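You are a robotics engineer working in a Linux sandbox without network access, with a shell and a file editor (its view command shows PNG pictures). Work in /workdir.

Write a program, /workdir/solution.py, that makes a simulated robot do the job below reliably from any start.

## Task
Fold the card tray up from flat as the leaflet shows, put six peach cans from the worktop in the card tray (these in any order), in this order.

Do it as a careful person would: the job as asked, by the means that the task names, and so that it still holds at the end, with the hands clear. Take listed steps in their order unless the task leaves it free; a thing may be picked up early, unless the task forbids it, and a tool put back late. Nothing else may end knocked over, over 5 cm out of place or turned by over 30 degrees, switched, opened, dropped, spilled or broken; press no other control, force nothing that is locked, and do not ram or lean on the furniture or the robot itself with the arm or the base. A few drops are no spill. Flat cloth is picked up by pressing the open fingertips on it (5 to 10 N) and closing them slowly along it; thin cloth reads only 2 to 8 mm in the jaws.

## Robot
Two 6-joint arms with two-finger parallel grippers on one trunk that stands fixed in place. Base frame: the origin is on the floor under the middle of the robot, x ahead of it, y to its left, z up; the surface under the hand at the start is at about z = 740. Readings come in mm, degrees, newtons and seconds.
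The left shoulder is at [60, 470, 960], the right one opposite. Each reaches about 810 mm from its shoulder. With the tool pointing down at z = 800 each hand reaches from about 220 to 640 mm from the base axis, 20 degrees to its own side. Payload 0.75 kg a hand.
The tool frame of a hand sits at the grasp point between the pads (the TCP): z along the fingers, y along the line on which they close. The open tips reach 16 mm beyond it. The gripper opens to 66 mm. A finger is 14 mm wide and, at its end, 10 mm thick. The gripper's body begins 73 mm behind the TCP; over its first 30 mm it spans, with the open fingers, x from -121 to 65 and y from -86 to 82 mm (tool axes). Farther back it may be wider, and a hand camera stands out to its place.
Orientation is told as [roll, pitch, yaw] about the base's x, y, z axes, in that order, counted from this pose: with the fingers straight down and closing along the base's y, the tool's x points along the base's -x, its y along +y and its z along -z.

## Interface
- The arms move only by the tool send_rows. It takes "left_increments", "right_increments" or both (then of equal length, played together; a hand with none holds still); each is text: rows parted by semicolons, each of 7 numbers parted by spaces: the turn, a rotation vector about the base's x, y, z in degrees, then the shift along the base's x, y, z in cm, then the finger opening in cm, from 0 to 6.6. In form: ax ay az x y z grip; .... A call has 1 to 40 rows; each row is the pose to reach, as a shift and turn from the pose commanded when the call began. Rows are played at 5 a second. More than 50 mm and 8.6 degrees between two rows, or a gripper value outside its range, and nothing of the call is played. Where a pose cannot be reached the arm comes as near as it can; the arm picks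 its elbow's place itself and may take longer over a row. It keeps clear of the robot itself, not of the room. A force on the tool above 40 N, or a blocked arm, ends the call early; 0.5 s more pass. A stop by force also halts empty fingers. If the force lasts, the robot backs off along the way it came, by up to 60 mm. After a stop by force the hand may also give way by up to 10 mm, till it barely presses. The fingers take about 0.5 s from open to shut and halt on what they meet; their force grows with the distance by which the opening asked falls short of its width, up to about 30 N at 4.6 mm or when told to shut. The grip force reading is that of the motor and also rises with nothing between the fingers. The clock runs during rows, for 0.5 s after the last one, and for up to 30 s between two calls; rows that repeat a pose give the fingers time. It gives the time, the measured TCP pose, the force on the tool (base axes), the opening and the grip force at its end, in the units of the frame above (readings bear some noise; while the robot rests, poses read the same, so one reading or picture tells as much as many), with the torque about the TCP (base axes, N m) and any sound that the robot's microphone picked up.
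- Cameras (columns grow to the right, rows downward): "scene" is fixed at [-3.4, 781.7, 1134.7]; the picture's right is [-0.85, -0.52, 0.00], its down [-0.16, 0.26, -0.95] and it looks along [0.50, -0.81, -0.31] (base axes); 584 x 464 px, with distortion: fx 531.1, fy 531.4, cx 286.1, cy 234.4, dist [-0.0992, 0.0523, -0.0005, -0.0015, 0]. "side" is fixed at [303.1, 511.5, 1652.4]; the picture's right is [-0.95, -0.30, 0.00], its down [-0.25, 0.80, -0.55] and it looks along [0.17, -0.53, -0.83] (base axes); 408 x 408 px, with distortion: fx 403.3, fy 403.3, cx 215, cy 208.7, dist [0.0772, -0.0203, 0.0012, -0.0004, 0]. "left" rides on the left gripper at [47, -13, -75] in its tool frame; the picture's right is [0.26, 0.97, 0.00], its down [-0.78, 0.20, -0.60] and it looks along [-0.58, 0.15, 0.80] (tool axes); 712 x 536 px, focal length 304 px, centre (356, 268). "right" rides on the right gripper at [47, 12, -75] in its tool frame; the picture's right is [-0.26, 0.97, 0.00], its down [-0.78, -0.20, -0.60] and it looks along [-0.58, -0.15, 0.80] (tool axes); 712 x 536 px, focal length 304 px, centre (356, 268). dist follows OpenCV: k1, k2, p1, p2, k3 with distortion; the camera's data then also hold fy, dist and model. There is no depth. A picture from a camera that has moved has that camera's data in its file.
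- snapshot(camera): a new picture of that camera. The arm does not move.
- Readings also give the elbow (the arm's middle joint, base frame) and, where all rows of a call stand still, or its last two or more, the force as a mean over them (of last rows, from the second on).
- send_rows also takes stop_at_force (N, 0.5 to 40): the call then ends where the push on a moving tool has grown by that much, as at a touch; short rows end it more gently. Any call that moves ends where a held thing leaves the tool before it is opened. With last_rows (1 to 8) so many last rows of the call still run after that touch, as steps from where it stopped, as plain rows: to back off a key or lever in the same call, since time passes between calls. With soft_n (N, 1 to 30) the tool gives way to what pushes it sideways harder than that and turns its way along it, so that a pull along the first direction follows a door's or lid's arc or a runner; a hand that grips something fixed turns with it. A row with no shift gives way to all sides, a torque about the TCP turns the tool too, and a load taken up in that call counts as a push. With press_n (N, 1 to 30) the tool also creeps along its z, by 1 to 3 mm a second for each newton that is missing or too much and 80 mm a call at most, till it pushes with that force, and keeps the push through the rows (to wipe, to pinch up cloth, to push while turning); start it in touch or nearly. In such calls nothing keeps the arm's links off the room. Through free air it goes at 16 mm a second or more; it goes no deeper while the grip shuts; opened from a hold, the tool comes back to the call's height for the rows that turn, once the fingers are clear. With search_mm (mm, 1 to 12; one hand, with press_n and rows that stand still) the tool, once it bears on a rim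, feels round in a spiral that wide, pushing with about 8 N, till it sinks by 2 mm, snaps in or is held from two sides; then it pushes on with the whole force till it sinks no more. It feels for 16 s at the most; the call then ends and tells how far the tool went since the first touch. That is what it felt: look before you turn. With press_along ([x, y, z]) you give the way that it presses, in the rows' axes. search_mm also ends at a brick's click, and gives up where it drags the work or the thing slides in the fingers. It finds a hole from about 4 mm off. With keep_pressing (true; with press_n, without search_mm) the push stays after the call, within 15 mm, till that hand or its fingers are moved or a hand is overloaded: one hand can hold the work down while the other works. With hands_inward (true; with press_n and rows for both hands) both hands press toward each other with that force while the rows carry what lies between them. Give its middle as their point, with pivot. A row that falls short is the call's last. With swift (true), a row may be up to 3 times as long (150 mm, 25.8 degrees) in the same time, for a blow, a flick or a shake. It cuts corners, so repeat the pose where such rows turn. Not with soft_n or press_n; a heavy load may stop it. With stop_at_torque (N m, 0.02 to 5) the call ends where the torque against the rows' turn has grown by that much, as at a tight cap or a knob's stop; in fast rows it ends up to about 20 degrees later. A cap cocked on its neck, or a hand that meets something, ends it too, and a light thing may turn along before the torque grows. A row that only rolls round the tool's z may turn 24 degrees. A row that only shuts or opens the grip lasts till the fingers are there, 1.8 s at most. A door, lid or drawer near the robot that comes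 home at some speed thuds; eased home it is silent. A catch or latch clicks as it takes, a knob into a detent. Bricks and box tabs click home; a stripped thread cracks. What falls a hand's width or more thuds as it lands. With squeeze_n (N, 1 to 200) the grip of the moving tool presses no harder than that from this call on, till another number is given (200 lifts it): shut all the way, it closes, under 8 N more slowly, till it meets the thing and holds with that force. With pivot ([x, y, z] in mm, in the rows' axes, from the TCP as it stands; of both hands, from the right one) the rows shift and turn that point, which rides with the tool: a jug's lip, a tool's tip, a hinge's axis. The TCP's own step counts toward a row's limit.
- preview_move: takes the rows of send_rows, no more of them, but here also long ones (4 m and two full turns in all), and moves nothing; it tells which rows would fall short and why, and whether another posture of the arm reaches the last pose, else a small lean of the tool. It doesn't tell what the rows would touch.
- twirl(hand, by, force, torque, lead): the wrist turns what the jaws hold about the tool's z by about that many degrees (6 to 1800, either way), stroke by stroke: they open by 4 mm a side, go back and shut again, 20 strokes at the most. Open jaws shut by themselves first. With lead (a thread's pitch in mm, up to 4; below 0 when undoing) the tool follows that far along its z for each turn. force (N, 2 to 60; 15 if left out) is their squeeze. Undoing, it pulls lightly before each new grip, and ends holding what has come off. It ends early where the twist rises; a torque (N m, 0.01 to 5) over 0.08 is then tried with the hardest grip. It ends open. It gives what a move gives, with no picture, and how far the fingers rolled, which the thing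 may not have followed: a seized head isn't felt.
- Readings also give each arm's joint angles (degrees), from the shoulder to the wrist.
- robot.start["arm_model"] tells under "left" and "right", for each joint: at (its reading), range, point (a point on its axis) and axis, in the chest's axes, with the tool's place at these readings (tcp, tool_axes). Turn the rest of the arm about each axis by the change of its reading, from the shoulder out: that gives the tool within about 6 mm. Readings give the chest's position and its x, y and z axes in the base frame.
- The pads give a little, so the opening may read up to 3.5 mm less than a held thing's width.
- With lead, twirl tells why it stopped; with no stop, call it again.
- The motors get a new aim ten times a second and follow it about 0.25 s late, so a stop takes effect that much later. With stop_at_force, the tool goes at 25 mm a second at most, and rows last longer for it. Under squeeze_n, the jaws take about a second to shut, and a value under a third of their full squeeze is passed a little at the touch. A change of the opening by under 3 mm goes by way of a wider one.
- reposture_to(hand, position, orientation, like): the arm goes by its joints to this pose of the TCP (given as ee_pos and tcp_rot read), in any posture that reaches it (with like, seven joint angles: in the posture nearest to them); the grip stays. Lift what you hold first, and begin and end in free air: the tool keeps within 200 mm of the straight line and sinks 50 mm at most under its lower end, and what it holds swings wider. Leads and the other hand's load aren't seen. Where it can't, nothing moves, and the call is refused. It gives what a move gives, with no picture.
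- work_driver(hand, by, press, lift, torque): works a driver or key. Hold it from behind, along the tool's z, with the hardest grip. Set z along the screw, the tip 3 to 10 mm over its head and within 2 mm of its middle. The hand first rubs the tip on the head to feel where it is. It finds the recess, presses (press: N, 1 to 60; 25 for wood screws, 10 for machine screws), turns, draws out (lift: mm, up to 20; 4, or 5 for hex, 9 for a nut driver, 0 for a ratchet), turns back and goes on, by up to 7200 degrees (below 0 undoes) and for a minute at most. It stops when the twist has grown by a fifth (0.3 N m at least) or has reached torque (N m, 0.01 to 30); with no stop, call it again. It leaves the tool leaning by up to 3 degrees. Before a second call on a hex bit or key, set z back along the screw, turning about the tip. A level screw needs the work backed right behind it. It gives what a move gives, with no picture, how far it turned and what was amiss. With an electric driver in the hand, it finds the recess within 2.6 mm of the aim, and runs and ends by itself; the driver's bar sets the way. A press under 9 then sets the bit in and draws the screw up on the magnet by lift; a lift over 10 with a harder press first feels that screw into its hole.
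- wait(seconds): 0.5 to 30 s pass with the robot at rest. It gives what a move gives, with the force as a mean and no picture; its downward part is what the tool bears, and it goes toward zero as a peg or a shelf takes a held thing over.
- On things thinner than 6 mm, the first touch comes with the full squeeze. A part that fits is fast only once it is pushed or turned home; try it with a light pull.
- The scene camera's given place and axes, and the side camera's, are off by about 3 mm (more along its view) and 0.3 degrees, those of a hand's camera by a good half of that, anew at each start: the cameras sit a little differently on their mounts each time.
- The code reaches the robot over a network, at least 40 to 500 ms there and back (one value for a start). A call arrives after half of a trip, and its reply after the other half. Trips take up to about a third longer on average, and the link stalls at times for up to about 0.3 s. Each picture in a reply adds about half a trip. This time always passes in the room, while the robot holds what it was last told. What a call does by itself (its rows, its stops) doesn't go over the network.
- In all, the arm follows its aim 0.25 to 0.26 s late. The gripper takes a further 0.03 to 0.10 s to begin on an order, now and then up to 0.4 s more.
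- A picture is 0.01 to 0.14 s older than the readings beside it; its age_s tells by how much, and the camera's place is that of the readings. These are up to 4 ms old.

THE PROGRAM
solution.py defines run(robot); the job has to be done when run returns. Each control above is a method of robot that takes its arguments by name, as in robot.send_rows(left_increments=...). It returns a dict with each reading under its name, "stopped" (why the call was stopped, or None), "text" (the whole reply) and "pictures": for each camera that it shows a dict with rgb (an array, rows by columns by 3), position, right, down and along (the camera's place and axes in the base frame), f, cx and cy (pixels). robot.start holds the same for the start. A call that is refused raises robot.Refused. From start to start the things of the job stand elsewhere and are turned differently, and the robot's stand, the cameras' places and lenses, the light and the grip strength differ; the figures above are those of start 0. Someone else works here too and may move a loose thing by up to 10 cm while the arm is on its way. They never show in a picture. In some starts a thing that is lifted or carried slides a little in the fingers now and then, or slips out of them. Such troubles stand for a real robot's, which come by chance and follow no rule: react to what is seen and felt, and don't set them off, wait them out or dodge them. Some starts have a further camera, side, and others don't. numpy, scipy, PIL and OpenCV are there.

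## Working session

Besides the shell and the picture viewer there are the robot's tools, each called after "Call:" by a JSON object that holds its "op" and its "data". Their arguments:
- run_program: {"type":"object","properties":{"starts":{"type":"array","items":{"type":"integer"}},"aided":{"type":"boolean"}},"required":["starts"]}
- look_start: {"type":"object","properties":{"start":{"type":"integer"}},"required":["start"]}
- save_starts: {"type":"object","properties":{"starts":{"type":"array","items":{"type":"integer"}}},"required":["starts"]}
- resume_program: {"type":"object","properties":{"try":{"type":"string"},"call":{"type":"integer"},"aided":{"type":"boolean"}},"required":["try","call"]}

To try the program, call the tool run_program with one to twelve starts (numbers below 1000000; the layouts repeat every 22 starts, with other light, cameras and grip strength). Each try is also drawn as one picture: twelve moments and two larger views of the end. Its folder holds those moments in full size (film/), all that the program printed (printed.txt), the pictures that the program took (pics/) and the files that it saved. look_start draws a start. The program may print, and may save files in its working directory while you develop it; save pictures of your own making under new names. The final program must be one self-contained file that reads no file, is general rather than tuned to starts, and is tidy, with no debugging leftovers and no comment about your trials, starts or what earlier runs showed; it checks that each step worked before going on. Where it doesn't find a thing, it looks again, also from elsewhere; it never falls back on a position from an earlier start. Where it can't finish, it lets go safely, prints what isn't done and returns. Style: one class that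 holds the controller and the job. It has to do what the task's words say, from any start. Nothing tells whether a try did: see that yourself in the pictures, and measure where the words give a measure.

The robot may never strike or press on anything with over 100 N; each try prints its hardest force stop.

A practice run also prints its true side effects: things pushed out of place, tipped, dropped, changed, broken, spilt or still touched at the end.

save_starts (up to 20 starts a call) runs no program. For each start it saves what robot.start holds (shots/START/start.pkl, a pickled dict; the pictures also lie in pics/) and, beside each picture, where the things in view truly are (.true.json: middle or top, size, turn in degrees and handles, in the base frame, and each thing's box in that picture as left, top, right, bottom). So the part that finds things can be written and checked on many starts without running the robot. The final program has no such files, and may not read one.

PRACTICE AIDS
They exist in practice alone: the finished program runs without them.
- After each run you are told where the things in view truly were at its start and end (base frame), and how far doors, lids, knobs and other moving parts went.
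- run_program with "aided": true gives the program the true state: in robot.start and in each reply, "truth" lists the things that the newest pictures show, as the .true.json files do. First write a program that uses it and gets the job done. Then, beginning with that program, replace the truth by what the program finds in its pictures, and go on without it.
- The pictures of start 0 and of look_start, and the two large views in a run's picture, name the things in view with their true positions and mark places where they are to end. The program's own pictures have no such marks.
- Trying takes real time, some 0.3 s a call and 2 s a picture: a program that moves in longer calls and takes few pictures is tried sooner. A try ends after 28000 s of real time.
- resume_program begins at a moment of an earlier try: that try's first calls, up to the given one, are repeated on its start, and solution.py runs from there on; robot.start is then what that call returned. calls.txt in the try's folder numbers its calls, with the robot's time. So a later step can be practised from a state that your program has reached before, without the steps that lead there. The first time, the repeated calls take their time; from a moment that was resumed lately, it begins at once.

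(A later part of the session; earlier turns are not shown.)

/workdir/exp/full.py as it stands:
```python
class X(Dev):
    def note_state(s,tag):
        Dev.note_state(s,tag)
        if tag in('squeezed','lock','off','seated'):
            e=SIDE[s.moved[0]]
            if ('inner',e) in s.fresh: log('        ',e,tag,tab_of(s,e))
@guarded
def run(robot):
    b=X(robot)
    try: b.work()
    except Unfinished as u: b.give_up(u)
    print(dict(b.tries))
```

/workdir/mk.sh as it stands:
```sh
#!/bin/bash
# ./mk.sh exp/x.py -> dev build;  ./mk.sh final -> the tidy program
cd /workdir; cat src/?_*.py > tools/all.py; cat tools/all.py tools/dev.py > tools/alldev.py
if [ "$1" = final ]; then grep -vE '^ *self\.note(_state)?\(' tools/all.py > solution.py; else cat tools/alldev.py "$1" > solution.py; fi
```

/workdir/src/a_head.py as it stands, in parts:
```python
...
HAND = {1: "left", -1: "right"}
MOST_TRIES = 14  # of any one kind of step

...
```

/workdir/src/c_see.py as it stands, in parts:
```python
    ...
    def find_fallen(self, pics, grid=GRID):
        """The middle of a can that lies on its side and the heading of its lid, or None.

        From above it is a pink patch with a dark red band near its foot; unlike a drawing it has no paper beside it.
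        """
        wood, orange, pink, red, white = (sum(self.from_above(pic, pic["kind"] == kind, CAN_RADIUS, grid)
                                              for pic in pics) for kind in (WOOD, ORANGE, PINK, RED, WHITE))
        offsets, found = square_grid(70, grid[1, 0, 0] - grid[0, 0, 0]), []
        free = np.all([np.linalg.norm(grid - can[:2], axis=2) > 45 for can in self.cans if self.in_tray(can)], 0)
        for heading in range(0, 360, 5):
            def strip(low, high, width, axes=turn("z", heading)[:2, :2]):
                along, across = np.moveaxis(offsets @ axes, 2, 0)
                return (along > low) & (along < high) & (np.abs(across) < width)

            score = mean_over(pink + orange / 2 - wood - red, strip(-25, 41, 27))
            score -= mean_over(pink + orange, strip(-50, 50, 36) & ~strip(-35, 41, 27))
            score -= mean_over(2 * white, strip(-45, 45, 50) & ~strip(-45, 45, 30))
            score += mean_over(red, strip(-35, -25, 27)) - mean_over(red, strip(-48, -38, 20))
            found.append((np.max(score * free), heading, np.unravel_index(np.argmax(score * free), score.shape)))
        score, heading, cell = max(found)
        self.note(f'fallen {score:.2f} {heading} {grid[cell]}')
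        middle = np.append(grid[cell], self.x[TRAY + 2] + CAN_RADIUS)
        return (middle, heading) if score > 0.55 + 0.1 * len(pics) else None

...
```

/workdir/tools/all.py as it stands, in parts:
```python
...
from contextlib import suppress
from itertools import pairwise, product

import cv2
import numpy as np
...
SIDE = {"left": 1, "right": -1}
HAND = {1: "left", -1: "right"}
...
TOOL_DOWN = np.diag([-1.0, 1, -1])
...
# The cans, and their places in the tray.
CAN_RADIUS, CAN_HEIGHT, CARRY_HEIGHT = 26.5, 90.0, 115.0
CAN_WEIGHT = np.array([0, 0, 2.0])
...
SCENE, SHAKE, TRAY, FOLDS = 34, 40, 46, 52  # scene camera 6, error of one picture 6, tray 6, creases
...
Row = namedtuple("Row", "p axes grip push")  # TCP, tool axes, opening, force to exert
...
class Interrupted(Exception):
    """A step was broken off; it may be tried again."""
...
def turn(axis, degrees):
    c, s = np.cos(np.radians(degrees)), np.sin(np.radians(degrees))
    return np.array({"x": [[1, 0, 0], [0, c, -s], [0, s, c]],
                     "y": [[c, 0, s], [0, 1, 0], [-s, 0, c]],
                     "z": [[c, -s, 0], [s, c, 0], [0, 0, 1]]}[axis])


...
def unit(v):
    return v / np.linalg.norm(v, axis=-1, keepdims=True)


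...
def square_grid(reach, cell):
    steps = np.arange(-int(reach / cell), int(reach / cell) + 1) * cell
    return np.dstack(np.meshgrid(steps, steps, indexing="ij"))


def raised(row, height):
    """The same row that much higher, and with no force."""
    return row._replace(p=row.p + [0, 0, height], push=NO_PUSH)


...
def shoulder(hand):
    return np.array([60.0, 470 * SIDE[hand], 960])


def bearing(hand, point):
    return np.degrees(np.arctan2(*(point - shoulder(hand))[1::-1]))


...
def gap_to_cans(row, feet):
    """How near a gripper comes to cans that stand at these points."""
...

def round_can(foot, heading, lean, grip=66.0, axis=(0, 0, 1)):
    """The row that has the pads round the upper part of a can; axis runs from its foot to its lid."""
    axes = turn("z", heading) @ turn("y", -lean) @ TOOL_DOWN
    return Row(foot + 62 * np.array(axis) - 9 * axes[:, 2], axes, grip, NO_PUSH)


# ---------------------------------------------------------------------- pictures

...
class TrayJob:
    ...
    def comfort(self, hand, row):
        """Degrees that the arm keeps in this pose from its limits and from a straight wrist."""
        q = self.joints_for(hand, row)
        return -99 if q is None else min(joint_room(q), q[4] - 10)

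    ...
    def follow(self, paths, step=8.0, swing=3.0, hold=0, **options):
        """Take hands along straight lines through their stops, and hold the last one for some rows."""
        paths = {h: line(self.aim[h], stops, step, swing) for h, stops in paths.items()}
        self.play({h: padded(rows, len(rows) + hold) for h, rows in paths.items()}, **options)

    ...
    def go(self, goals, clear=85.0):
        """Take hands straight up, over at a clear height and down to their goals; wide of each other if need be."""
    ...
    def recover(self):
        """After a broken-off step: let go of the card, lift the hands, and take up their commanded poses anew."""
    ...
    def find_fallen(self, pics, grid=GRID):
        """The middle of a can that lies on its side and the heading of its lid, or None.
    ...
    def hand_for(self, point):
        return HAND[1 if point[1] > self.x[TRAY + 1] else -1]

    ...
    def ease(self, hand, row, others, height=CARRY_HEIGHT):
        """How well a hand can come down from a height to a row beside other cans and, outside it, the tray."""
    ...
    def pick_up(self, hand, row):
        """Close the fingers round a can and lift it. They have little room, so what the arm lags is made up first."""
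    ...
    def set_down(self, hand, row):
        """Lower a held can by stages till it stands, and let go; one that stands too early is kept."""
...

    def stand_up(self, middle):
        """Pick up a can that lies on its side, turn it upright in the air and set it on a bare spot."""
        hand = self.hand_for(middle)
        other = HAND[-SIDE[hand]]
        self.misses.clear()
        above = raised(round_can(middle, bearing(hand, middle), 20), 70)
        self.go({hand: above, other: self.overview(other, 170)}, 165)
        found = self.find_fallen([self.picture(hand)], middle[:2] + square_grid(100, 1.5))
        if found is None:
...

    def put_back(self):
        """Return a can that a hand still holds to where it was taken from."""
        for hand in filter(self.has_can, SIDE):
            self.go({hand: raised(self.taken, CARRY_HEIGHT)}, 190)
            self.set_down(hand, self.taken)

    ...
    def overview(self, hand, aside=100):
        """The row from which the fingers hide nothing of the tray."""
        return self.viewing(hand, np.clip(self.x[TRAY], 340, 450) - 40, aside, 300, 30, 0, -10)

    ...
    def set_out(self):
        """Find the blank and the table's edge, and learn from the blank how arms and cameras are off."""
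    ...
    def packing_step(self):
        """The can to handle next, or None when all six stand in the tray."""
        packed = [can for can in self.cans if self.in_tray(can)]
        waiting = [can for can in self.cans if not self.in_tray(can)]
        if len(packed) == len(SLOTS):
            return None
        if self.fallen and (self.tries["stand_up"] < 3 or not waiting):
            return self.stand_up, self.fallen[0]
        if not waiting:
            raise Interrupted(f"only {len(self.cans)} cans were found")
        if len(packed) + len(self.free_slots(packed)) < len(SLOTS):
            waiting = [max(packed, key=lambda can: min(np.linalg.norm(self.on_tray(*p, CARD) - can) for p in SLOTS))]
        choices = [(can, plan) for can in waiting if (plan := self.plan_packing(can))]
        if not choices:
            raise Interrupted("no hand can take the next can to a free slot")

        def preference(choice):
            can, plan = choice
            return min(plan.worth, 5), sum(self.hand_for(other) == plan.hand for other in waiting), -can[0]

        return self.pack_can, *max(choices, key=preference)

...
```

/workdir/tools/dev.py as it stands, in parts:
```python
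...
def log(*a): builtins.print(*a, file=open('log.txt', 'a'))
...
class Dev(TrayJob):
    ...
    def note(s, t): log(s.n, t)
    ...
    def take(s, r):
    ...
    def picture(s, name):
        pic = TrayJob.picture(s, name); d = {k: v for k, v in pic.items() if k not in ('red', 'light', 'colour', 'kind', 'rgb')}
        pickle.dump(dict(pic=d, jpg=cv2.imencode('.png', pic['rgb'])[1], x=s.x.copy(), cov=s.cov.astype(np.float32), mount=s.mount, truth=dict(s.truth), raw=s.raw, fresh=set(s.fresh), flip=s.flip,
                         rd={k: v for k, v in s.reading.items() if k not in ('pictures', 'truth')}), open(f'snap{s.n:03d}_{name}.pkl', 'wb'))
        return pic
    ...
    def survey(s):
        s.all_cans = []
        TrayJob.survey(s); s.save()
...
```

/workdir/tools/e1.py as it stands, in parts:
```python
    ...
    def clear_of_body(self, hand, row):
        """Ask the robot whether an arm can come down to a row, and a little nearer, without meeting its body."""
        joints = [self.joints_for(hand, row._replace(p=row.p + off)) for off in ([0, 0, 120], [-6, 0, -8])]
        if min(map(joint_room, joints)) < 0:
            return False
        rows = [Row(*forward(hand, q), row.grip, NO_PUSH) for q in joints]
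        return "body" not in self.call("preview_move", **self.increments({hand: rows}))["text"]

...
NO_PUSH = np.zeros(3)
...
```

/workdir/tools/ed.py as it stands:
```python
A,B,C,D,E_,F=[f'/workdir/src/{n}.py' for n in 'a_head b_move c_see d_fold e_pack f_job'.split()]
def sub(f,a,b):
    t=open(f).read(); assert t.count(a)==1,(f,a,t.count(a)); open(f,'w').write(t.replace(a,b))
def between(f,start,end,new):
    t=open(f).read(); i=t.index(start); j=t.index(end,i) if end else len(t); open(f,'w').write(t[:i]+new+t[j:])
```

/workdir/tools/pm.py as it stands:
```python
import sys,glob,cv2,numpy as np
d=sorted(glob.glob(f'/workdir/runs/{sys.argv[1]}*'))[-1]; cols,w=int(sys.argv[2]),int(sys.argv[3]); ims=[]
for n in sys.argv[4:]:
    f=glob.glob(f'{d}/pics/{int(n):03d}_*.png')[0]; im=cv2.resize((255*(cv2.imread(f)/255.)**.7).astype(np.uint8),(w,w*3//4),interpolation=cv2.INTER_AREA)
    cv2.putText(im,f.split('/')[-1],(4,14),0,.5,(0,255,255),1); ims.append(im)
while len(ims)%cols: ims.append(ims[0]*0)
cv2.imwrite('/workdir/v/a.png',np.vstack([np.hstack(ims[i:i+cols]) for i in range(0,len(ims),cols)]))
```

View /workdir/v/a.png

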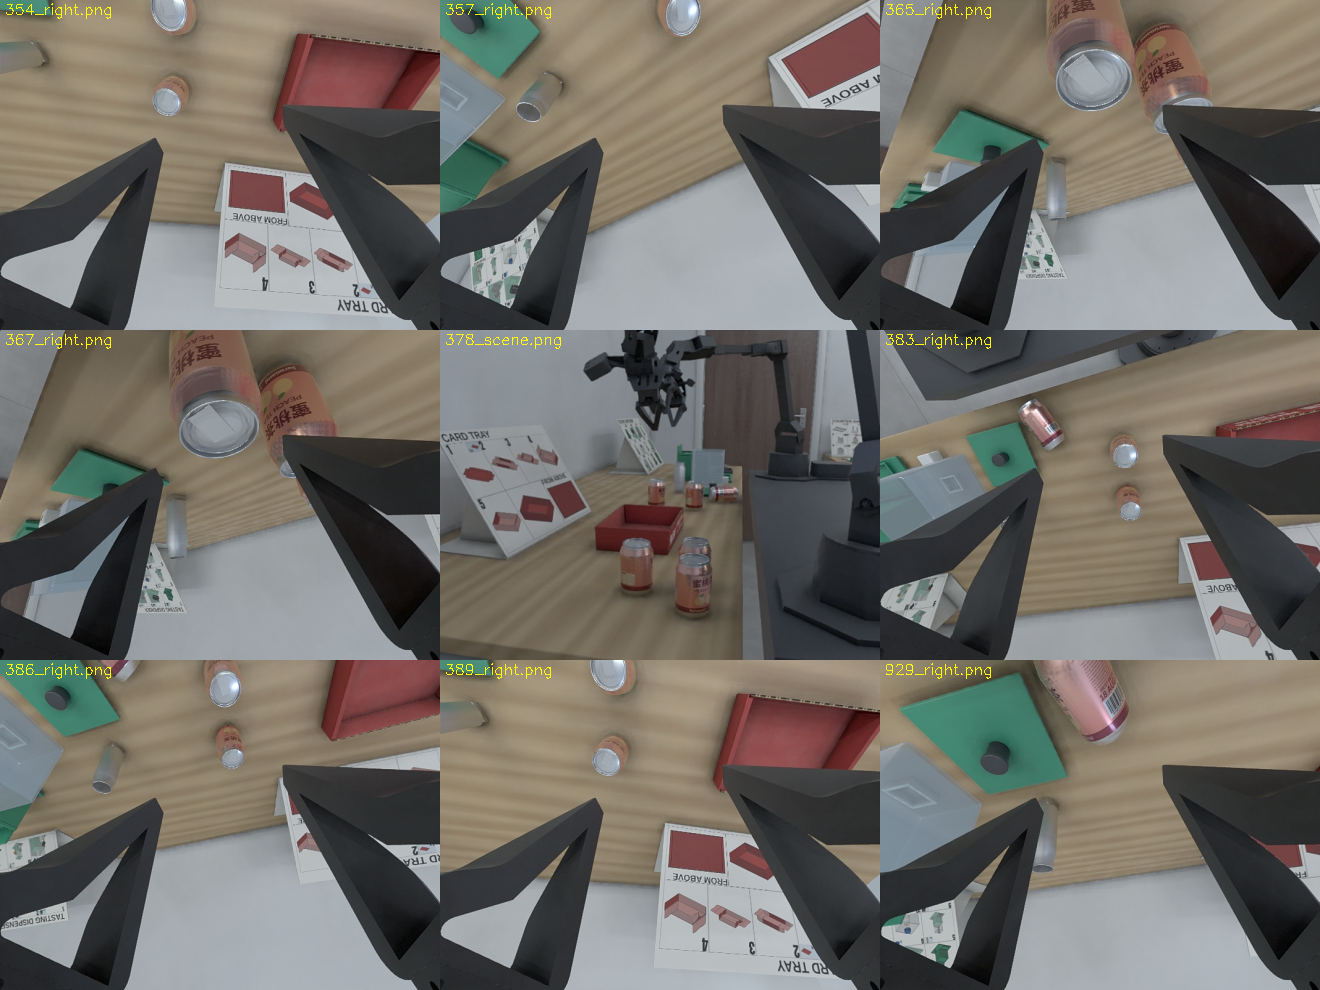

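```bash
cd /workdir; cat exp/lie.py; for r in 072_start161 072_start167; do echo $r; awk '{printf "%s:%s ", $1,substr($4,1,4)} $4=="reposture_to" && $1>2 {print "<<" $2}' runs/$r/calls.txt | grep -B0 '<<' | rev | cut -c1-420 | rev | head -3; done
```

```text
TRACE=True
@guarded
def run(robot):
    b=Dev(robot); b.set_out(); b.survey()
    rng=np.random.default_rng(int(abs(robot.start['left_ee_pos'][0]*10)))
    for hand,s in SIDE.items():
        mine=[c for c in b.cans if c[1]*s>0]
        can=max(mine,key=lambda c:c[0]); others=[c for c in b.cans if c is not can]
        br=bearing(hand,can); L=60
        _,pick=max((min(gap_to_cans(round_can(can,br+d,L),others),b.comfort(hand,round_can(can,br+d,L))),br+d) for d in range(-80,81,10))
        log('pick',hand,can,_,pick)
        b.go({hand:raised(round_can(can,pick,L),90)},165)
        a=round_can(b.find_lid(hand,can),pick,L); b.follow({hand:[raised(a,50),a]},10,hold=1)
        b.follow({hand:[a._replace(grip=0)]},hold=3,squeeze_n=200)
        b.follow({hand:[raised(a,130)._replace(grip=0)]},14)
        best=[]
        for x in range(380,620,20):
          for y in range(260,440,20):
            for h in range(-180,180,20):
                R=turn('z',h)@turn('y',90)@turn('z',-pick); c=np.array([x,s*y,b.x[TRAY+2]+27.5])
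                row=Row(c+R@(a.p-can-[0,0,45]),R@a.axes,0,np.zeros(3))
                room=min(np.linalg.norm(o[:2]-c[:2]) for o in others)-75
                best.append((min(room,gap_to_cans(row._replace(grip=66),others),b.comfort(hand,row),b.comfort(hand,raised(row,120)),10)+rng.random(),x,y,h,row))
        w,x,y,h,row=max(best,key=lambda t:t[0]); log('lay',w,x,y,h)
        b.go({hand:raised(row,120)},180)
        b.follow({hand:[row]},10,hold=2); b.follow({hand:[row._replace(grip=66)]*4+[raised(row,120)._replace(grip=66)]},12)
        b.go({hand:b.overview(hand,170)},165)
    b.cans=[]; b.save('laid')
    for i in range(5):
        try:
            b.put_back(); b.cans=[]; b.survey()
            if not b.fallen: break
            log('== stand_up',b.fallen); b.stand_up(b.fallen[0])
        except Interrupted as why:
            log('INTERRUPTED',why); b.recover()
    print(len(b.cans))
072_start161
072_start167bash: rev: command not found
bash: rev: command not found
bash: rev: command not found
bash: rev: command not found
```

```bash
cd /workdir; cat > tools/t_rec.py <<'E'
import sys,glob
for d in sorted(sum([glob.glob(f'/workdir/runs/{a}*') for a in sys.argv[1:]],[])):
    L=[l.split() for l in open(d+'/calls.txt')]; t=[float(l[1]) for l in L]
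    R=[i for i,l in enumerate(L) if l[3]=='reposture_to' and i>1 and L[i-1][3]!='reposture_to']
    for i in R[:3]:
        w=sum(l[3]=='wait' for l in L[:i]); p=any(l[3].startswith('prev') for l in L[:i])
        print(d[-3:],'call',i+1,'t',t[i],'waits',w,'PACK'*p,' '.join(f"{L[j][3][:2]}{t[j]-t[j-1]:.1f}" for j in range(i-14,i)))
E
python3 tools/t_rec.py 071 072
```

```text
161 call 46 t 88.4 waits 0  se3.3 se3.7 sn0.1 sn0.3 sn0.3 se7.8 sn0.1 sn0.4 sn0.4 se5.0 se2.7 se3.6 se2.9 se2.8
162 call 391 t 947.6 waits 18 PACK sn0.3 se2.3 sn0.0 sn0.4 pr1.2 pr0.3 pr0.2 pr0.3 se4.7 sn0.0 se1.3 sn0.0 se1.7 se1.3
163 call 474 t 1099.1 waits 18 PACK se2.3 sn0.1 sn0.4 pr0.9 se4.2 sn0.1 se1.3 sn0.2 se1.4 se2.1 se1.6 se2.2 se1.5 se1.4
165 call 421 t 1064.8 waits 17 PACK pr0.2 pr0.4 pr0.3 pr0.2 se3.0 sn0.1 se1.3 sn0.1 se1.5 se2.0 se1.6 se2.3 se1.4 se1.5
167 call 117 t 361.1 waits 8  sn0.7 se9.8 sn0.3 sn0.6 sn0.7 se5.8 se2.9 se2.6 wa10.8 se2.1 wa10.9 se1.1 se3.1 se3.2
170 call 342 t 913.5 waits 17 PACK pr0.3 pr0.3 pr0.3 pr0.0 se3.5 sn0.0 se1.3 sn0.1 se1.7 se2.0 se1.3 se2.8 se1.4 se1.3
170 call 449 t 1064.9 waits 17 PACK sn0.3 pr5.4 pr0.1 pr0.2 se3.1 sn0.1 se1.2 sn0.0 se1.5 se2.0 se1.6 se2.0 se1.4 se1.4
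170 call 552 t 1207.9 waits 17 PACK sn0.1 sn0.3 se9.0 sn0.0 pr2.1 pr0.1 pr0.2 pr0.0 pr0.1 pr0.2 pr0.1 pr0.1 se1.5 se1.3
```

```bash
cd /workdir; grep -n -B9 -A8 "INTERRUPTED" runs/068_start145/log.txt | grep -v STATE | head -30 | sed -E 's/ +/ /g' | cut -c1-260
```

```text
47-120 look True at 391,-23,-3 err [-2. 2.3 -0.2 0.2] W+91 W-8 E++-27/-27 E+--29/-27
49-120 place [396. -35. 0.] 14 11 edge 252.0
50-120 == crack_wall (-1,)
51-124 look True at 391,-23,-3 err [-2.3 2.3 -0.3 0.2] W+91 W-9/10 E++-27 E+--29
52- 127 shut l(-99,96,4) lag(2,-4,-0) F30 g56 r(-98,-93,4) lag(0,1,-1) F26 g57 | 392,-25,-3 W-10
53- 129 pinch l(-97,96,12) lag(1,-4,0) F22 g55 r(-96,-93,13) lag(-0,1,-0) F16 g56 | 393,-25,-3 W-27
54- 132 pinch l(-95,96,16) lag(1,-4,1) F18 g54 r(-94,-93,16) lag(-0,1,0) F15 g55 | 393,-26,-3 W-35
55- !! 134 ['stopped in row 2 (left hand): the force on the tool passed its limit at 40 N (the readings are from after the stop); the commanded pose is now the measured one']
56:134 INTERRUPTED stopped in row 2 (left hand): the force on the tool passed its limit at 40 N (the readings are from after the stop); the commanded pose is now the measured one
57-142 look True at 393,-25,-3 err [-1.8 1.7 -0.2 -0.1] W+91 W-14 E++-27/-27 E+--29/-27
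59-142 place [396. -35. 0.] 14 11 edge 252.0
60-142 == raise_wall (-1, 'left')
61-146 look True at 393,-25,-3 err [-1.8 1.8 -0.3 -0.1] W+91/91 W-15/16 E++-28 E+--29/-27
62- 149 braced r(16,-21,7) lag(2,1,-2) F23 g33 l(-93,18,13) lag(-2,0,-2) F9 g66 | 395,-27,-3 W+91 W-16 E+--27
63- 151 50 l(-80,18,38) lag(-2,0,0) F10 g62 | 395,-27,-3 W-49
64- 153 90 l(-54,17,52) lag(-4,1,-2) F10 g40 | 395,-27,-3 W-94
```

```bash
cd /workdir/tools; cat > e2.py <<'EOF'
from ed import *
between(A,'def round_can(','# ---------------------------------------------------------------------- pictures','''def round_axis(point, heading, lean, grip=66.0):
    """The row that has the pads on either side of a point on a can's axis."""
    axes = turn("z", heading) @ turn("y", -lean) @ TOOL_DOWN
    return Row(point - 9 * axes[:, 2], axes, grip, NO_PUSH)


def round_can(foot, heading, lean, grip=66.0):
    """The row that has the pads round the upper part of a standing can."""
    return round_axis(foot + [0, 0, GRIP_HEIGHT], heading, lean, grip)


''')
sub(A,'CAN_RADIUS, CAN_HEIGHT, CARRY_HEIGHT = 26.5, 90.0, 115.0','CAN_RADIUS, CAN_HEIGHT, GRIP_HEIGHT, CARRY_HEIGHT = 26.5, 90.0, 62.0, 115.0')
between(E_,'    def stand_up(self, middle):','    def put_back(self):','''    def plan_righting(self, hand, middle, heading):
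        """The rows in which to take a can that lies on its side and to leave it on a bare spot.

        It is to be left standing; if it lies too awkwardly for that, it is left lying where it is easier to take.
        """
        upper = middle + (GRIP_HEIGHT - CAN_HEIGHT / 2) * turn("z", heading)[:, 0]
        spots = [spot for spot in self.bare_spots if 380 < spot[0] < 600 and 100 < SIDE[hand] * spot[1] < 400]
        ways = [(0, [round_axis(upper, heading + d, lean - 90) for d in (0, -12, 12)],
                 [round_can(spot, bearing(hand, spot) + d, lean) for spot in spots for d in (-40, 40)])
                for lean in (50, 62, 74)]
        ways += [(-10, [round_axis(middle, heading + d, lean) for d in (0, 180)],
                  [round_axis(spot + [0, 0, CAN_RADIUS], bearing(hand, spot) + d, lean)
                   for spot in spots for d in (-80, 80)]) for lean in (0, 15, -15)]

        def easiest(rows):
            return max(((self.ease(hand, row, self.cans, 170), row) for row in rows), key=itemgetter(0),
                       default=(-99, None))

        plans = []
        for bonus, picks, puts in ways:
            (to_pick, pick), (to_put, put) = easiest(p for p in picks if self.clear_of_body(hand, p)), easiest(puts)
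            plans.append((min(to_pick, to_put) + bonus, pick, put))
        worth, pick, put = max(plans, key=itemgetter(0))
        self.note(f'stand {middle} {heading} {[round(p[0]) for p in plans]} {put and put.p}')
        if worth < -15:
            raise Interrupted("no hand can get at the fallen can")
        return pick, put

    def stand_up(self, middle):
        """Look closely at a can that lies on its side, pick it up, turn it in the air and set it down."""
        hand = self.hand_for(middle)
        other, away = HAND[-SIDE[hand]], (middle - shoulder(hand)) * [1, 1, 0]
        lean = np.interp(np.linalg.norm(away), [300, 650], [0, 30])
        above = raised(round_can(middle - 2.5 * lean * unit(away), bearing(hand, middle), lean), 70)
        self.go({hand: above, other: self.overview(other, 170)}, 165)
        found = self.find_fallen([self.picture(hand)], middle[:2] + square_grid(100, 1.5))
        if found is None:
            raise Interrupted("the can has rolled on")
        pick, put = self.plan_righting(hand, *found)
        self.misses.append(pick)
        self.go({hand: raised(pick, 90)}, 165)
        self.pick_up(hand, pick)
        self.go({hand: raised(put, 150)._replace(grip=0)}, 210)
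        self.set_down(hand, put._replace(grip=0))
        self.misses.clear()

''')
sub(A,'from itertools import pairwise, product\n','from itertools import pairwise, product\nfrom operator import itemgetter\n')
sub(F,'self.tries["stand_up"] < 3','self.tries["stand_up"] < 4')
EOF
python3 e2.py; cd ..; cat > exp/lie2.py <<'E'
TRACE=True
@guarded
def run(robot):
    b=Dev(robot); b.set_out(); b.survey()
    rng=np.random.default_rng(int(abs(robot.start['left_ee_pos'][0]*10)))
    for hand,s in SIDE.items():
        mine=[c for c in b.cans if c[1]*s>0]
        can=max(mine,key=lambda c:c[0]); others=[c for c in b.cans if c is not can]
        br=bearing(hand,can); L=60
        _,pick=max((min(gap_to_cans(round_can(can,br+d,L),others),b.comfort(hand,round_can(can,br+d,L))),br+d) for d in range(-80,81,10))
        b.go({hand:raised(round_can(can,pick,L),90)},165)
        a=round_can(can,pick,L); b.follow({hand:[raised(a,50),a]},10,hold=1)
        b.follow({hand:[a._replace(grip=0)]},hold=3,squeeze_n=200)
        b.follow({hand:[raised(a,130)._replace(grip=0)]},14)
        best=[]
        for x in range(380,620,20):
          for y in range(260,440,20):
            for h in range(-180,180,20):
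                R=turn('z',h)@turn('y',90)@turn('z',-pick); c=np.array([x,s*y,b.x[TRAY+2]+27.5])
                row=Row(c+R@(a.p-can-[0,0,45]),R@a.axes,0,np.zeros(3))
                room=min(np.linalg.norm(o[:2]-c[:2]) for o in others)-75
                best.append((min(room,gap_to_cans(row._replace(grip=66),others),b.comfort(hand,row),b.comfort(hand,raised(row,120)),10)+rng.random(),x,y,h,row))
        w,x,y,h,row=max(best,key=lambda t:t[0]); log('lay',w,x,y,h)
        b.go({hand:raised(row,120)},180)
        b.follow({hand:[row]},10,hold=2); b.follow({hand:[row._replace(grip=66)]*4+[raised(row,120)._replace(grip=66)]},12)
        # move it to an awkward place
        mid=np.array([x,s*y,b.x[TRAY+2]+26.5]); best=[]
        for d in (0,180):
          p=round_axis(mid,h+d,0)
          if b.ease(hand,p,others,170)<3: continue
          for X in range(int(b.table_edge)+50,int(b.table_edge)+110,10):
            for Y in range(260,480,20):
              for H in range(150,211,10):
                q=round_axis(np.array([X,s*Y,mid[2]]),H+d,0)
                if b.ease(hand,q,others,170)>6 and min(np.linalg.norm(o[:2]-q.p[:2]) for o in others)>85: best.append((rng.random()*20-X,X,Y,H,p,q))
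        for w,X,Y,H,p,q in sorted(best,key=lambda t:-t[0])[:30]:
            if b.clear_of_body(hand,q):
                log('relay',X,s*Y,H); b.go({hand:raised(p,90)},165); b.pick_up(hand,p); b.go({hand:raised(q,150)._replace(grip=0)},210); b.set_down(hand,q._replace(grip=0)); break
        b.go({hand:b.overview(hand,170)},165)
        b.cans=others
        for i in range(4):
            try:
                b.put_back(); b.cans=[]; b.survey()
                if not b.fallen: break
                log('== stand_up',b.fallen); b.stand_up(b.fallen[0])
            except Interrupted as why:
                log('INTERRUPTED',why); b.recover()
        print(len(b.cans))
E
./mk.sh exp/lie2.py; awk 'length>120{print FILENAME": "FNR}' src/*.py; grep -n "round_can(.*axis" src/*.py tools/*.py | grep -v "^tools/all\|e1.py\|e2.py"
```

```text
(no output)
```

Call:
{"op": "run_program", "data": {"starts": [16,10], "aided": true}}

```text
start 16: the program ran to its end; ended at 251 s after 128 calls; force stops 0; side effects: none; picture: runs/073_start16/film.png
truly, at the start (base frame, mm): card tray middle [438.0, 41.0, 741.0], turned -132.0 degrees; peach can middle [272.0, 355.0, 785.0], turned -134.0 degrees; card tray inside top [441.0, 38.0, 743.0], turned -132.0 degrees; peach can middle [371.0, 298.0, 785.0], turned -67.0 degrees; peach can middle [267.0, -338.0, 785.0], turned -95.0 degrees; peach can middle [280.0, 269.0, 785.0], turned -87.0 degrees; peach can middle [342.0, -311.0, 785.0], turned -82.0 degrees; peach can middle [459.0, -322.0, 785.0], turned -113.0 degrees; card tray right inner wall middle [305.0, -108.0, 741.0], turned to 0.0 degrees (shut 90.0, open 0.0); card tray front wall middle [361.0, 110.0, 741.0], turned to 0.0 degrees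 (shut 90.0, open 0.0); card tray right wall top middle [325.0, -86.0, 741.0], turned to 0.0 degrees (shut 90.0, open 0.0); card tray right outer wall middle [345.0, -64.0, 741.0], turned to 0.0 degrees (shut 90.0, open 0.0); card tray right back ear middle [418.0, -135.0, 741.0], turned to 0.0 degrees (shut 90.0, open 0.0); card tray right front ear middle [266.0, 1.0, 741.0], turned to 0.0 degrees (shut 90.0, open 0.0); card tray left front ear middle [458.0, 216.0, 741.0], turned to 0.0 degrees (shut 90.0, open 0.0); card tray left outer wall middle [531.0, 145.0, 741.0], turned to 0.0 degrees (shut 90.0, open 0.0)
truly, at the end (base frame, mm): card tray middle [438.0, 41.0, 741.0], turned -132.0 degrees; peach can middle [566.0, 294.0, 785.0], turned 67.0 degrees; card tray inside top [441.0, 38.0, 743.0], turned -132.0 degrees; peach can middle [324.0, -431.0, 766.0], turned 70.0 degrees; peach can middle [267.0, -338.0, 785.0], turned -95.0 degrees; peach can middle [280.0, 269.0, 785.0], turned -87.0 degrees; peach can middle [342.0, -311.0, 785.0], turned -82.0 degrees; peach can middle [272.0, 355.0, 785.0], turned -134.0 degrees; tank lid middle [303.0, -574.0, 760.0], turned -90.0 degrees; ice tube middle [423.0, -570.0, 799.0], turned -75.0 degrees; drink tank middle [323.0, -728.0, 815.0], turned -90.0 degrees; card tray right back ear middle [418.0, -135.0, 741.0], turned to 0.0 degrees (shut 90.0, open 0.0); card tray right inner wall middle [305.0, -108.0, 741.0], turned to 0.0 degrees (shut 90.0, open 0.0); card tray right wall top middle [325.0, -86.0, 741.0], turned to 0.0 degrees (shut 90.0, open 0.0); card tray right outer wall middle [345.0, -64.0, 741.0], turned to 0.0 degrees (shut 90.0, open 0.0); card tray left front ear middle [458.0, 216.0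, 741.0], turned to 0.0 degrees (shut 90.0, open 0.0)
truly, parts that move: card tray right inner wall turns from 90 (shut) to 0 (open) degrees: 0 at the start, 0 to 0 on the way, 0 at the end; card tray front wall turns from 90 (shut) to 0 (open) degrees: 0 at the start, 0 to 0 on the way, 0 at the end; card tray right wall top turns from 90 (shut) to 0 (open) degrees: 0 at the start, 0 to 0 on the way, 0 at the end; card tray right outer wall turns from 90 (shut) to 0 (open) degrees: 0 at the start, 0 to 0 on the way, 0 at the end; card tray right back ear turns from 90 (shut) to 0 (open) degrees: 0 at the start, 0 to 0 on the way, 0 at the end; card tray right front ear turns from 90 (shut) to 0 (open) degrees: 0 at the start, 0 to 0 on the way, 0 at the end; card tray left front ear turns from 90 (shut) to 0 (open) degrees: 0 at the start, 0 to 0 on the way, 0 at the end; card tray left outer wall turns from 90 (shut) to 0 (open) degrees: 0 at the start, 0 to 0 on the way, 0 at the end
6
CRASH

start 10: the program ran to its end; ended at 413 s after 206 calls; force stops 0; side effects: none; picture: runs/073_start10/film.png
truly, at the start (base frame, mm): card tray middle [394.0, -21.0, 741.0], turned 85.0 degrees; peach can middle [267.0, 265.0, 785.0], turned -140.0 degrees; card tray inside top [390.0, -21.0, 743.0], turned 85.0 degrees; peach can middle [254.0, -384.0, 785.0], turned -120.0 degrees; peach can middle [468.0, 232.0, 785.0], turned -36.0 degrees; peach can middle [307.0, -300.0, 785.0], turned -98.0 degrees; peach can middle [476.0, -369.0, 785.0], turned -109.0 degrees; peach can middle [366.0, 241.0, 785.0], turned -85.0 degrees; card tray right back ear middle [305.0, 131.0, 741.0], turned to 0.0 degrees (shut 90.0, open 0.0); card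 tray right outer wall middle [406.0, 118.0, 741.0], turned to 0.0 degrees (shut 90.0, open 0.0); card tray back wall middle [291.0, -13.0, 741.0], turned to 0.0 degrees (shut 90.0, open 0.0); card tray right wall top middle [408.0, 148.0, 741.0], turned to 0.0 degrees (shut 90.0, open 0.0); card tray left wall top middle [379.0, -191.0, 741.0], turned to 0.0 degrees (shut 90.0, open 0.0); card tray right inner wall middle [411.0, 177.0, 741.0], turned to 0.0 degrees (shut 90.0, open 0.0); card tray left inner wall middle [377.0, -220.0, 741.0], turned to 0.0 degrees (shut 90.0, open 0.0); card tray left outer wall middle [382.0, -161.0, 741.0], turned to 0.0 degrees (shut 90.0, open 0.0)
truly, at the end (base frame, mm): card tray middle [394.0, -21.0, 741.0], turned 85.0 degrees; peach can middle [249.0, 360.0, 766.0], turned -119.0 degrees; card tray inside top [390.0, -21.0, 743.0], turned 85.0 degrees; peach can middle [564.0, -389.0, 785.0], turned -140.0 degrees; peach can middle [267.0, 265.0, 785.0], turned -140.0 degrees; peach can middle [307.0, -300.0, 785.0], turned -98.0 degrees; peach can middle [366.0, 241.0, 785.0], turned -85.0 degrees; peach can middle [254.0, -384.0, 785.0], turned -120.0 degrees; ice tube middle [423.0, -620.0, 799.0], turned -75.0 degrees; card tray right inner wall middle [411.0, 177.0, 741.0], turned to 0.0 degrees (shut 90.0, open 0.0); card tray left inner wall middle [377.0, -220.0, 741.0], turned to 0.0 degrees (shut 90.0, open 0.0); card tray right wall top middle [408.0, 148.0, 741.0], turned to 0.0 degrees (shut 90.0, open 0.0); card tray left wall top middle [379.0, -191.0, 741.0], turned to 0.0 degrees (shut 90.0, open 0.0); card tray left front ear middle [483.0, -174.0, 741.0], turned to 0.0 degrees (shut 90.0, open 0.0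); card tray right outer wall middle [406.0, 118.0, 741.0], turned to 0.0 degrees (shut 90.0, open 0.0); card tray left outer wall middle [382.0, -161.0, 741.0], turned to 0.0 degrees (shut 90.0, open 0.0)
truly, parts that move: card tray right back ear turns from 90 (shut) to 0 (open) degrees: 0 at the start, 0 to 0 on the way, 0 at the end; card tray right outer wall turns from 90 (shut) to 0 (open) degrees: 0 at the start, 0 to 0 on the way, 0 at the end; card tray back wall turns from 90 (shut) to 0 (open) degrees: 0 at the start, 0 to 0 on the way, 0 at the end; card tray right wall top turns from 90 (shut) to 0 (open) degrees: 0 at the start, 0 to 0 on the way, 0 at the end; card tray left wall top turns from 90 (shut) to 0 (open) degrees: 0 at the start, 0 to 0 on the way, 0 at the end; card tray right inner wall turns from 90 (shut) to 0 (open) degrees: 0 at the start, 0 to 0 on the way, 0 at the end; card tray left inner wall turns from 90 (shut) to 0 (open) degrees: 0 at the start, 0 to 0 on the way, 0 at the end; card tray left outer wall turns from 90 (shut) to 0 (open) degrees: 0 at the start, 0 to 0 on the way, 0 at the end
5
5
```

```bash
cd /workdir; for r in 16 10; do echo == $r; grep -E "lay|stand|fallen|INTERR|Error|line|!!|cans" runs/073_start$r/log.txt | sed -E 's/ +/ /g' | cut -c1-200; done
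```

```text
== 16
25 cans 372,297(1,-1) 459,-324(0,-2) 342,-312(0,-1) 276,354(4,-1) 267,-339(0,-1) 282,267(2,-2)
lay 10.998625779987133 540 300 100
relay 320 460 160
66 fallen 2.25 155 [318. 465.]
66 cans 459,-324(0,-2) 342,-312(0,-1) 276,354(4,-1) 267,-339(0,-1) 282,270(2,1) | odd [315.0, 463.0, 766.0] tilt 90
== stand_up (array([318. , 465. , 766.4]), 155)
68 fallen 1.15 155 [322.5 460.5]
83 stand [322.5 460.5 766.4] 155 [-99, -99, 8, 1, 3, 3] [562. 296.8 804.4]
109 cans 567,294(1,0) 459,-324(0,-2) 342,-312(0,-1) 276,354(4,-1) 267,-339(0,-1) 282,267(2,-2)
lay 10.999910258094019 540 280 -80
relay 320 -440 160
 !! 128 ['stopped in row 5 (right hand): the held thing left the tool; the commanded pose is now the measured one']
 File "solution.py", line 1663, in run
 File "solution.py", line 1706, in run
 log('relay',X,s*Y,H); b.go({hand:raised(p,90)},165); b.pick_up(hand,p); b.go({hand:raised(q,150)._replace(grip=0)},210); b.set_down(hand,q._replace(grip=0)); break
 File "solution.py", line 1328, in set_down
 File "solution.py", line 541, in follow
 self.play({h: padded(rows, len(rows) + hold) for h, rows in paths.items()}, **options)
 File "solution.py", line 1658, in play
 return TrayJob.play(s, paths, **o)
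 File "solution.py", line 536, in play
 File "solution.py", line 521, in send
== 10
25 cans 471,231(3,-1) 369,240(3,-1) 477,-369(1,0) 309,-300(2,0) 270,267(3,2) 255,-384(1,0)
lay 10.998838182181565 420 320 40
relay 254 360 150
66 fallen 1.16 155 [252. 360.]
66 cans 480,-369(4,0) 369,240(3,-1) 309,-297(2,3) 255,-384(1,0) 273,261(6,-4) | odd [249.0, 360.0, 766.0] tilt 90
lay 10.998521325948897 500 280 160
relay 294 -460 150
108 fallen 1.85 150 [ 291. -465.]
108 cans 369,240(3,-1) 309,-297(2,3) 255,-384(1,0) 273,261(6,-4) | odd [249.0, 360.0, 766.0] tilt 90 | odd [284.0, -461.0, 767.0] tilt 90
== stand_up (array([ 291. , -465. , 766.3]), 150)
110 fallen 1.24 150 [ 292.5 -465. ]
125 stand [ 292.5 -465. 766.3] 150 [-99, -99, -99, 3, 3, 5] [ 449.9 -387.7 775. ]
157 fallen 4.08 270 [ 450. -399.]
157 cans 369,240(3,-1) 309,-300(2,0) 255,-384(1,0) 273,261(6,-4) | odd [249.0, 360.0, 766.0] tilt 90 | odd [445.0, -394.0, 766.0] tilt 90
== stand_up (array([ 450. , -399. , 766.3]), 270)
159 fallen 1.29 275 [ 448.5 -393. ]
174 stand [ 448.5 -393. 766.3] 275 [15, 15, 14, 5, 6, 6] [ 564.8 -396. 806. ]
206 fallen 1.10 155 [252. 360.]
206 cans 369,240(3,-1) 567,-390(3,-1) 309,-300(2,0) 255,-384(1,0) 273,261(6,-4) | odd [249.0, 360.0, 766.0] tilt 90
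```

```bash
cd /workdir; grep -hE "^[0-9]+ fallen" runs/0[5-7]*/log.txt | awk '{print $3,$5,$6,$7}' | sort -n | uniq | awk '{printf "%s | ", $0}' | cut -c1-2500; ls tools
```

```text
0.08 [ 669. -195.] | 0.21 [ 672. -189.] | 0.25 [ 672. -192.] | 0.26 [ 672. -192.] | 0.27 [ 672. -189.] | 0.29 [ 672. -192.] | 0.31 [ 672. -192.] | 0.34 [ 672. -192.] | 0.35 [ 672. -192.] | 0.36 [ 672. -192.] | 0.51 [558. 243.]  | 0.60 [ 567. -324.] | 0.64 [ 567. -324.] | 0.66 [ 570. -324.] | 0.67 [ 567. -324.] | 0.67 [ 570. -324.] | 0.94 [555. 198.]  | 0.98 [523.5 256.5]  | 1.04 [ 426. -249.] | 1.10 [252. 360.]  | 1.15 [322.5 460.5]  | 1.16 [252. 360.]  | 1.17 [538.5 313.5]  | 1.24 [ 292.5 -465. | 1.29 [ 448.5 -393. | 1.31 [ 564. -420.] | 1.85 [ 291. -465.] | 1.95 [522. 255.]  | 2.25 [318. 465.]  | 2.42 [558. 204.]  | 3.50 [540. 321.]  | 3.68 [ 561. -420.] | 4.00 [ 423. -249.] | 4.08 [ 450. -399.] | 
L.py
all.py
all_055.py.bak
all_056.py.bak
alldev.py
cal.py
cal2.py
col.py
crop.py
dev.py
dry.py
dry.sh
e1.py
e2.py
ed.py
err.py
ev.sh
finger.py
geo.py
geo2.py
geo3.py
idfit.py
kfit.py
lay.py
lg.sh
lib.py
lib2.py
mont.py
plot.py
pm.py
pr.sh
rect.py
shape.py
shift.py
sum.py
sum.sh
t1.py
t_cans.py
t_edge.py
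t_err.py
t_fall.py
t_fall2.py
t_fall3.py
t_find.py
t_fit.py
t_lie.py
t_out.py
t_pick.py
t_prev.py
t_push.py
t_rec.py
t_roll.py
t_tab.py
t_true.py
t_view.py
t_view2.py
```

```bash
cd /workdir; sed -i 's/if score > 0.55 + 0.1 \* len(pics) else None/if score > 0.75 else None/' src/c_see.py; grep -n "score > 0.75" src/c_see.py; ./mk.sh exp/full.py
```

```text
303:        return (middle, heading) if score > 0.75 else None
```

Call:
{"op": "run_program", "data": {"starts": [170], "aided": true}}

```text
start 170: the program ran to its end; ended at 1142 s after 607 calls; force stops 0; side effects: none; picture: runs/074_start170/film.png
truly, at the start (base frame, mm): card tray middle [438.0, 41.0, 741.0], turned -132.0 degrees; peach can middle [272.0, 355.0, 785.0], turned -134.0 degrees; card tray inside top [441.0, 38.0, 743.0], turned -132.0 degrees; peach can middle [371.0, 298.0, 785.0], turned -67.0 degrees; peach can middle [267.0, -338.0, 785.0], turned -95.0 degrees; peach can middle [280.0, 269.0, 785.0], turned -87.0 degrees; peach can middle [342.0, -311.0, 785.0], turned -82.0 degrees; peach can middle [459.0, -322.0, 785.0], turned -113.0 degrees; card tray right inner wall middle [305.0, -108.0, 741.0], turned to 0.0 degrees (shut 90.0, open 0.0); card tray right wall top middle [325.0, -86.0, 741.0], turned to 0.0 degrees (shut 90.0, open 0.0); card tray right outer wall middle [345.0, -64.0, 741.0], turned to 0.0 degrees (shut 90.0, open 0.0); card tray right back ear middle [418.0, -135.0, 741.0], turned to 0.0 degrees (shut 90.0, open 0.0); card tray front wall middle [361.0, 110.0, 741.0], turned to 0.0 degrees (shut 90.0, open 0.0); card tray right front ear middle [266.0, 1.0, 741.0], turned to 0.0 degrees (shut 90.0, open 0.0); card tray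 back wall middle [515.0, -28.0, 741.0], turned to 0.0 degrees (shut 90.0, open 0.0); card tray left front ear middle [458.0, 216.0, 741.0], turned to 0.0 degrees (shut 90.0, open 0.0)
truly, at the end (base frame, mm): card tray middle [434.0, 6.0, 741.0], turned -90.0 degrees; peach can middle [471.0, 6.0, 788.0], turned -20.0 degrees; peach can middle [399.0, 4.0, 788.0], turned -155.0 degrees; peach can middle [472.0, 71.0, 788.0], turned -101.0 degrees; peach can middle [469.0, -60.0, 788.0], turned -135.0 degrees; peach can middle [396.0, 73.0, 788.0], turned -87.0 degrees; peach can middle [395.0, -59.0, 788.0], turned -85.0 degrees; card tray left wall top middle [434.0, 117.0, 795.0], turned to 88.0 degrees (shut 90.0, open 0.0); card tray right wall top middle [433.0, -104.0, 795.0], turned to 89.0 degrees (shut 90.0, open 0.0); ice tube middle [423.0, -570.0, 799.0], turned -75.0 degrees; card tray left outer wall middle [434.0, 120.0, 768.0], turned to 89.4 degrees (shut 90.0, open 0.0); card tray right outer wall middle [433.0, -107.0, 768.0], turned to 89.4 degrees (shut 90.0, open 0.0); card tray right inner wall middle [434.0, -100.0, 769.0], turned to 90.3 degrees (shut 90.0, open 0.0); tank lid middle [303.0, -574.0, 760.0], turned -90.0 degrees
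truly, parts that move: card tray right inner wall turns from 90 (shut) to 0 (open) degrees: 0 at the start, 0 to 109.9 on the way, 90.3 at the end; card tray right wall top turns from 90 (shut) to 0 (open) degrees: 0 at the start, 0 to 98.6 on the way, 89 at the end; card tray right outer wall turns from 90 (shut) to 0 (open) degrees: 0 at the start, -0.2 to 90.8 on the way, 89.4 at the end; card tray right back ear turns from 90 (shut) to 0 (open) degrees: 0 at the start, -11.8 to 151.7 on the way, 89.6 at the end; card tray front wall turns from 90 (shut) to 0 (open) degrees: 0 at the start, 0 to 149.3 on the way, 89.1 at the end; card tray right front ear turns from 90 (shut) to 0 (open) degrees: 0 at the start, -38.9 to 149.3 on the way, 89.6 at the end; card tray back wall turns from 90 (shut) to 0 (open) degrees: 0 at the start, 0 to 145.4 on the way, 86.3 at the end; card tray left front ear turns from 90 (shut) to 0 (open) degrees: 0 at the start, -38.9 to 145.9 on the way, 89.6 at the end
{'drag_flat': 1, 'crack_wall': 4, 'raise_wall': 2, 'turn_ears': 2, 'crack_end': 2, 'raise_end': 2, 'roll_end': 2, 'seat_end': 2, 'drag_by_wall': 1, 'pack_can': 6}
```

```bash
cd /workdir; grep -E "plan|side|grip | up |!!.*(body|stop)|INTERR|lid " runs/074_start170/log.txt | grep -v "would fall" | tail -36 | sed -E 's/ +/ /g' | cut -c1-110 | head -14; grep -c "would fall" runs/074_start170/log.txt; grep -hE "left the tool" runs/0[5-7]*/log.txt | grep -v INTERR | sed -E 's/.*stopped in (row [0-9]+).*/\1/' | sort | uniq -c
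```

```text
395 plan right [ 267. -339. 740.] (37, 0) 13 -28 48 30
397 lid 0.87 [-1. 0.]
399 lid 0.86 [ 0. -1.]
401 side 2.5 then 2.1
 403 grip r(-166,-348,55) lag(2,1,1) F4 g52 | 434,6,0 
 405 up r(-163,-346,174) lag(-1,-0,-2) F7 g52 | 434,6,0 
437 plan left [276. 357. 740.] (-37, 0) 13 -28 -48 10
439 lid 0.93 [-1. -3.]
441 lid 0.92 [-1. 0.]
443 side -0.6 then 0.1
 445 grip l(-164,349,54) lag(2,-1,2) F12 g52 | 434,6,0 
 447 up l(-162,347,172) lag(0,1,-1) F6 g52 | 434,6,0 
473 plan left [282. 273. 740.] (37, 66) 13 -42 -56 10
475 lid 0.90 [ 0. -5.]
0
      2 row 1
      2 row 10
      2 row 2
      5 row 3
     11 row 4
      7 row 5
      6 row 7
      1 row 8
```

```bash
cd /workdir; sed -i 's/^MOST_TRIES = 14/MOST_TRIES = 20/' src/a_head.py; ./mk.sh final; awk 'length>120{print FILENAME": "FNR}' solution.py; grep -n "note" solution.py; python3 -c "import solution"; rm -rf __pycache__; cp solution.py old/final_v2.py
```

```text
(no output)
```

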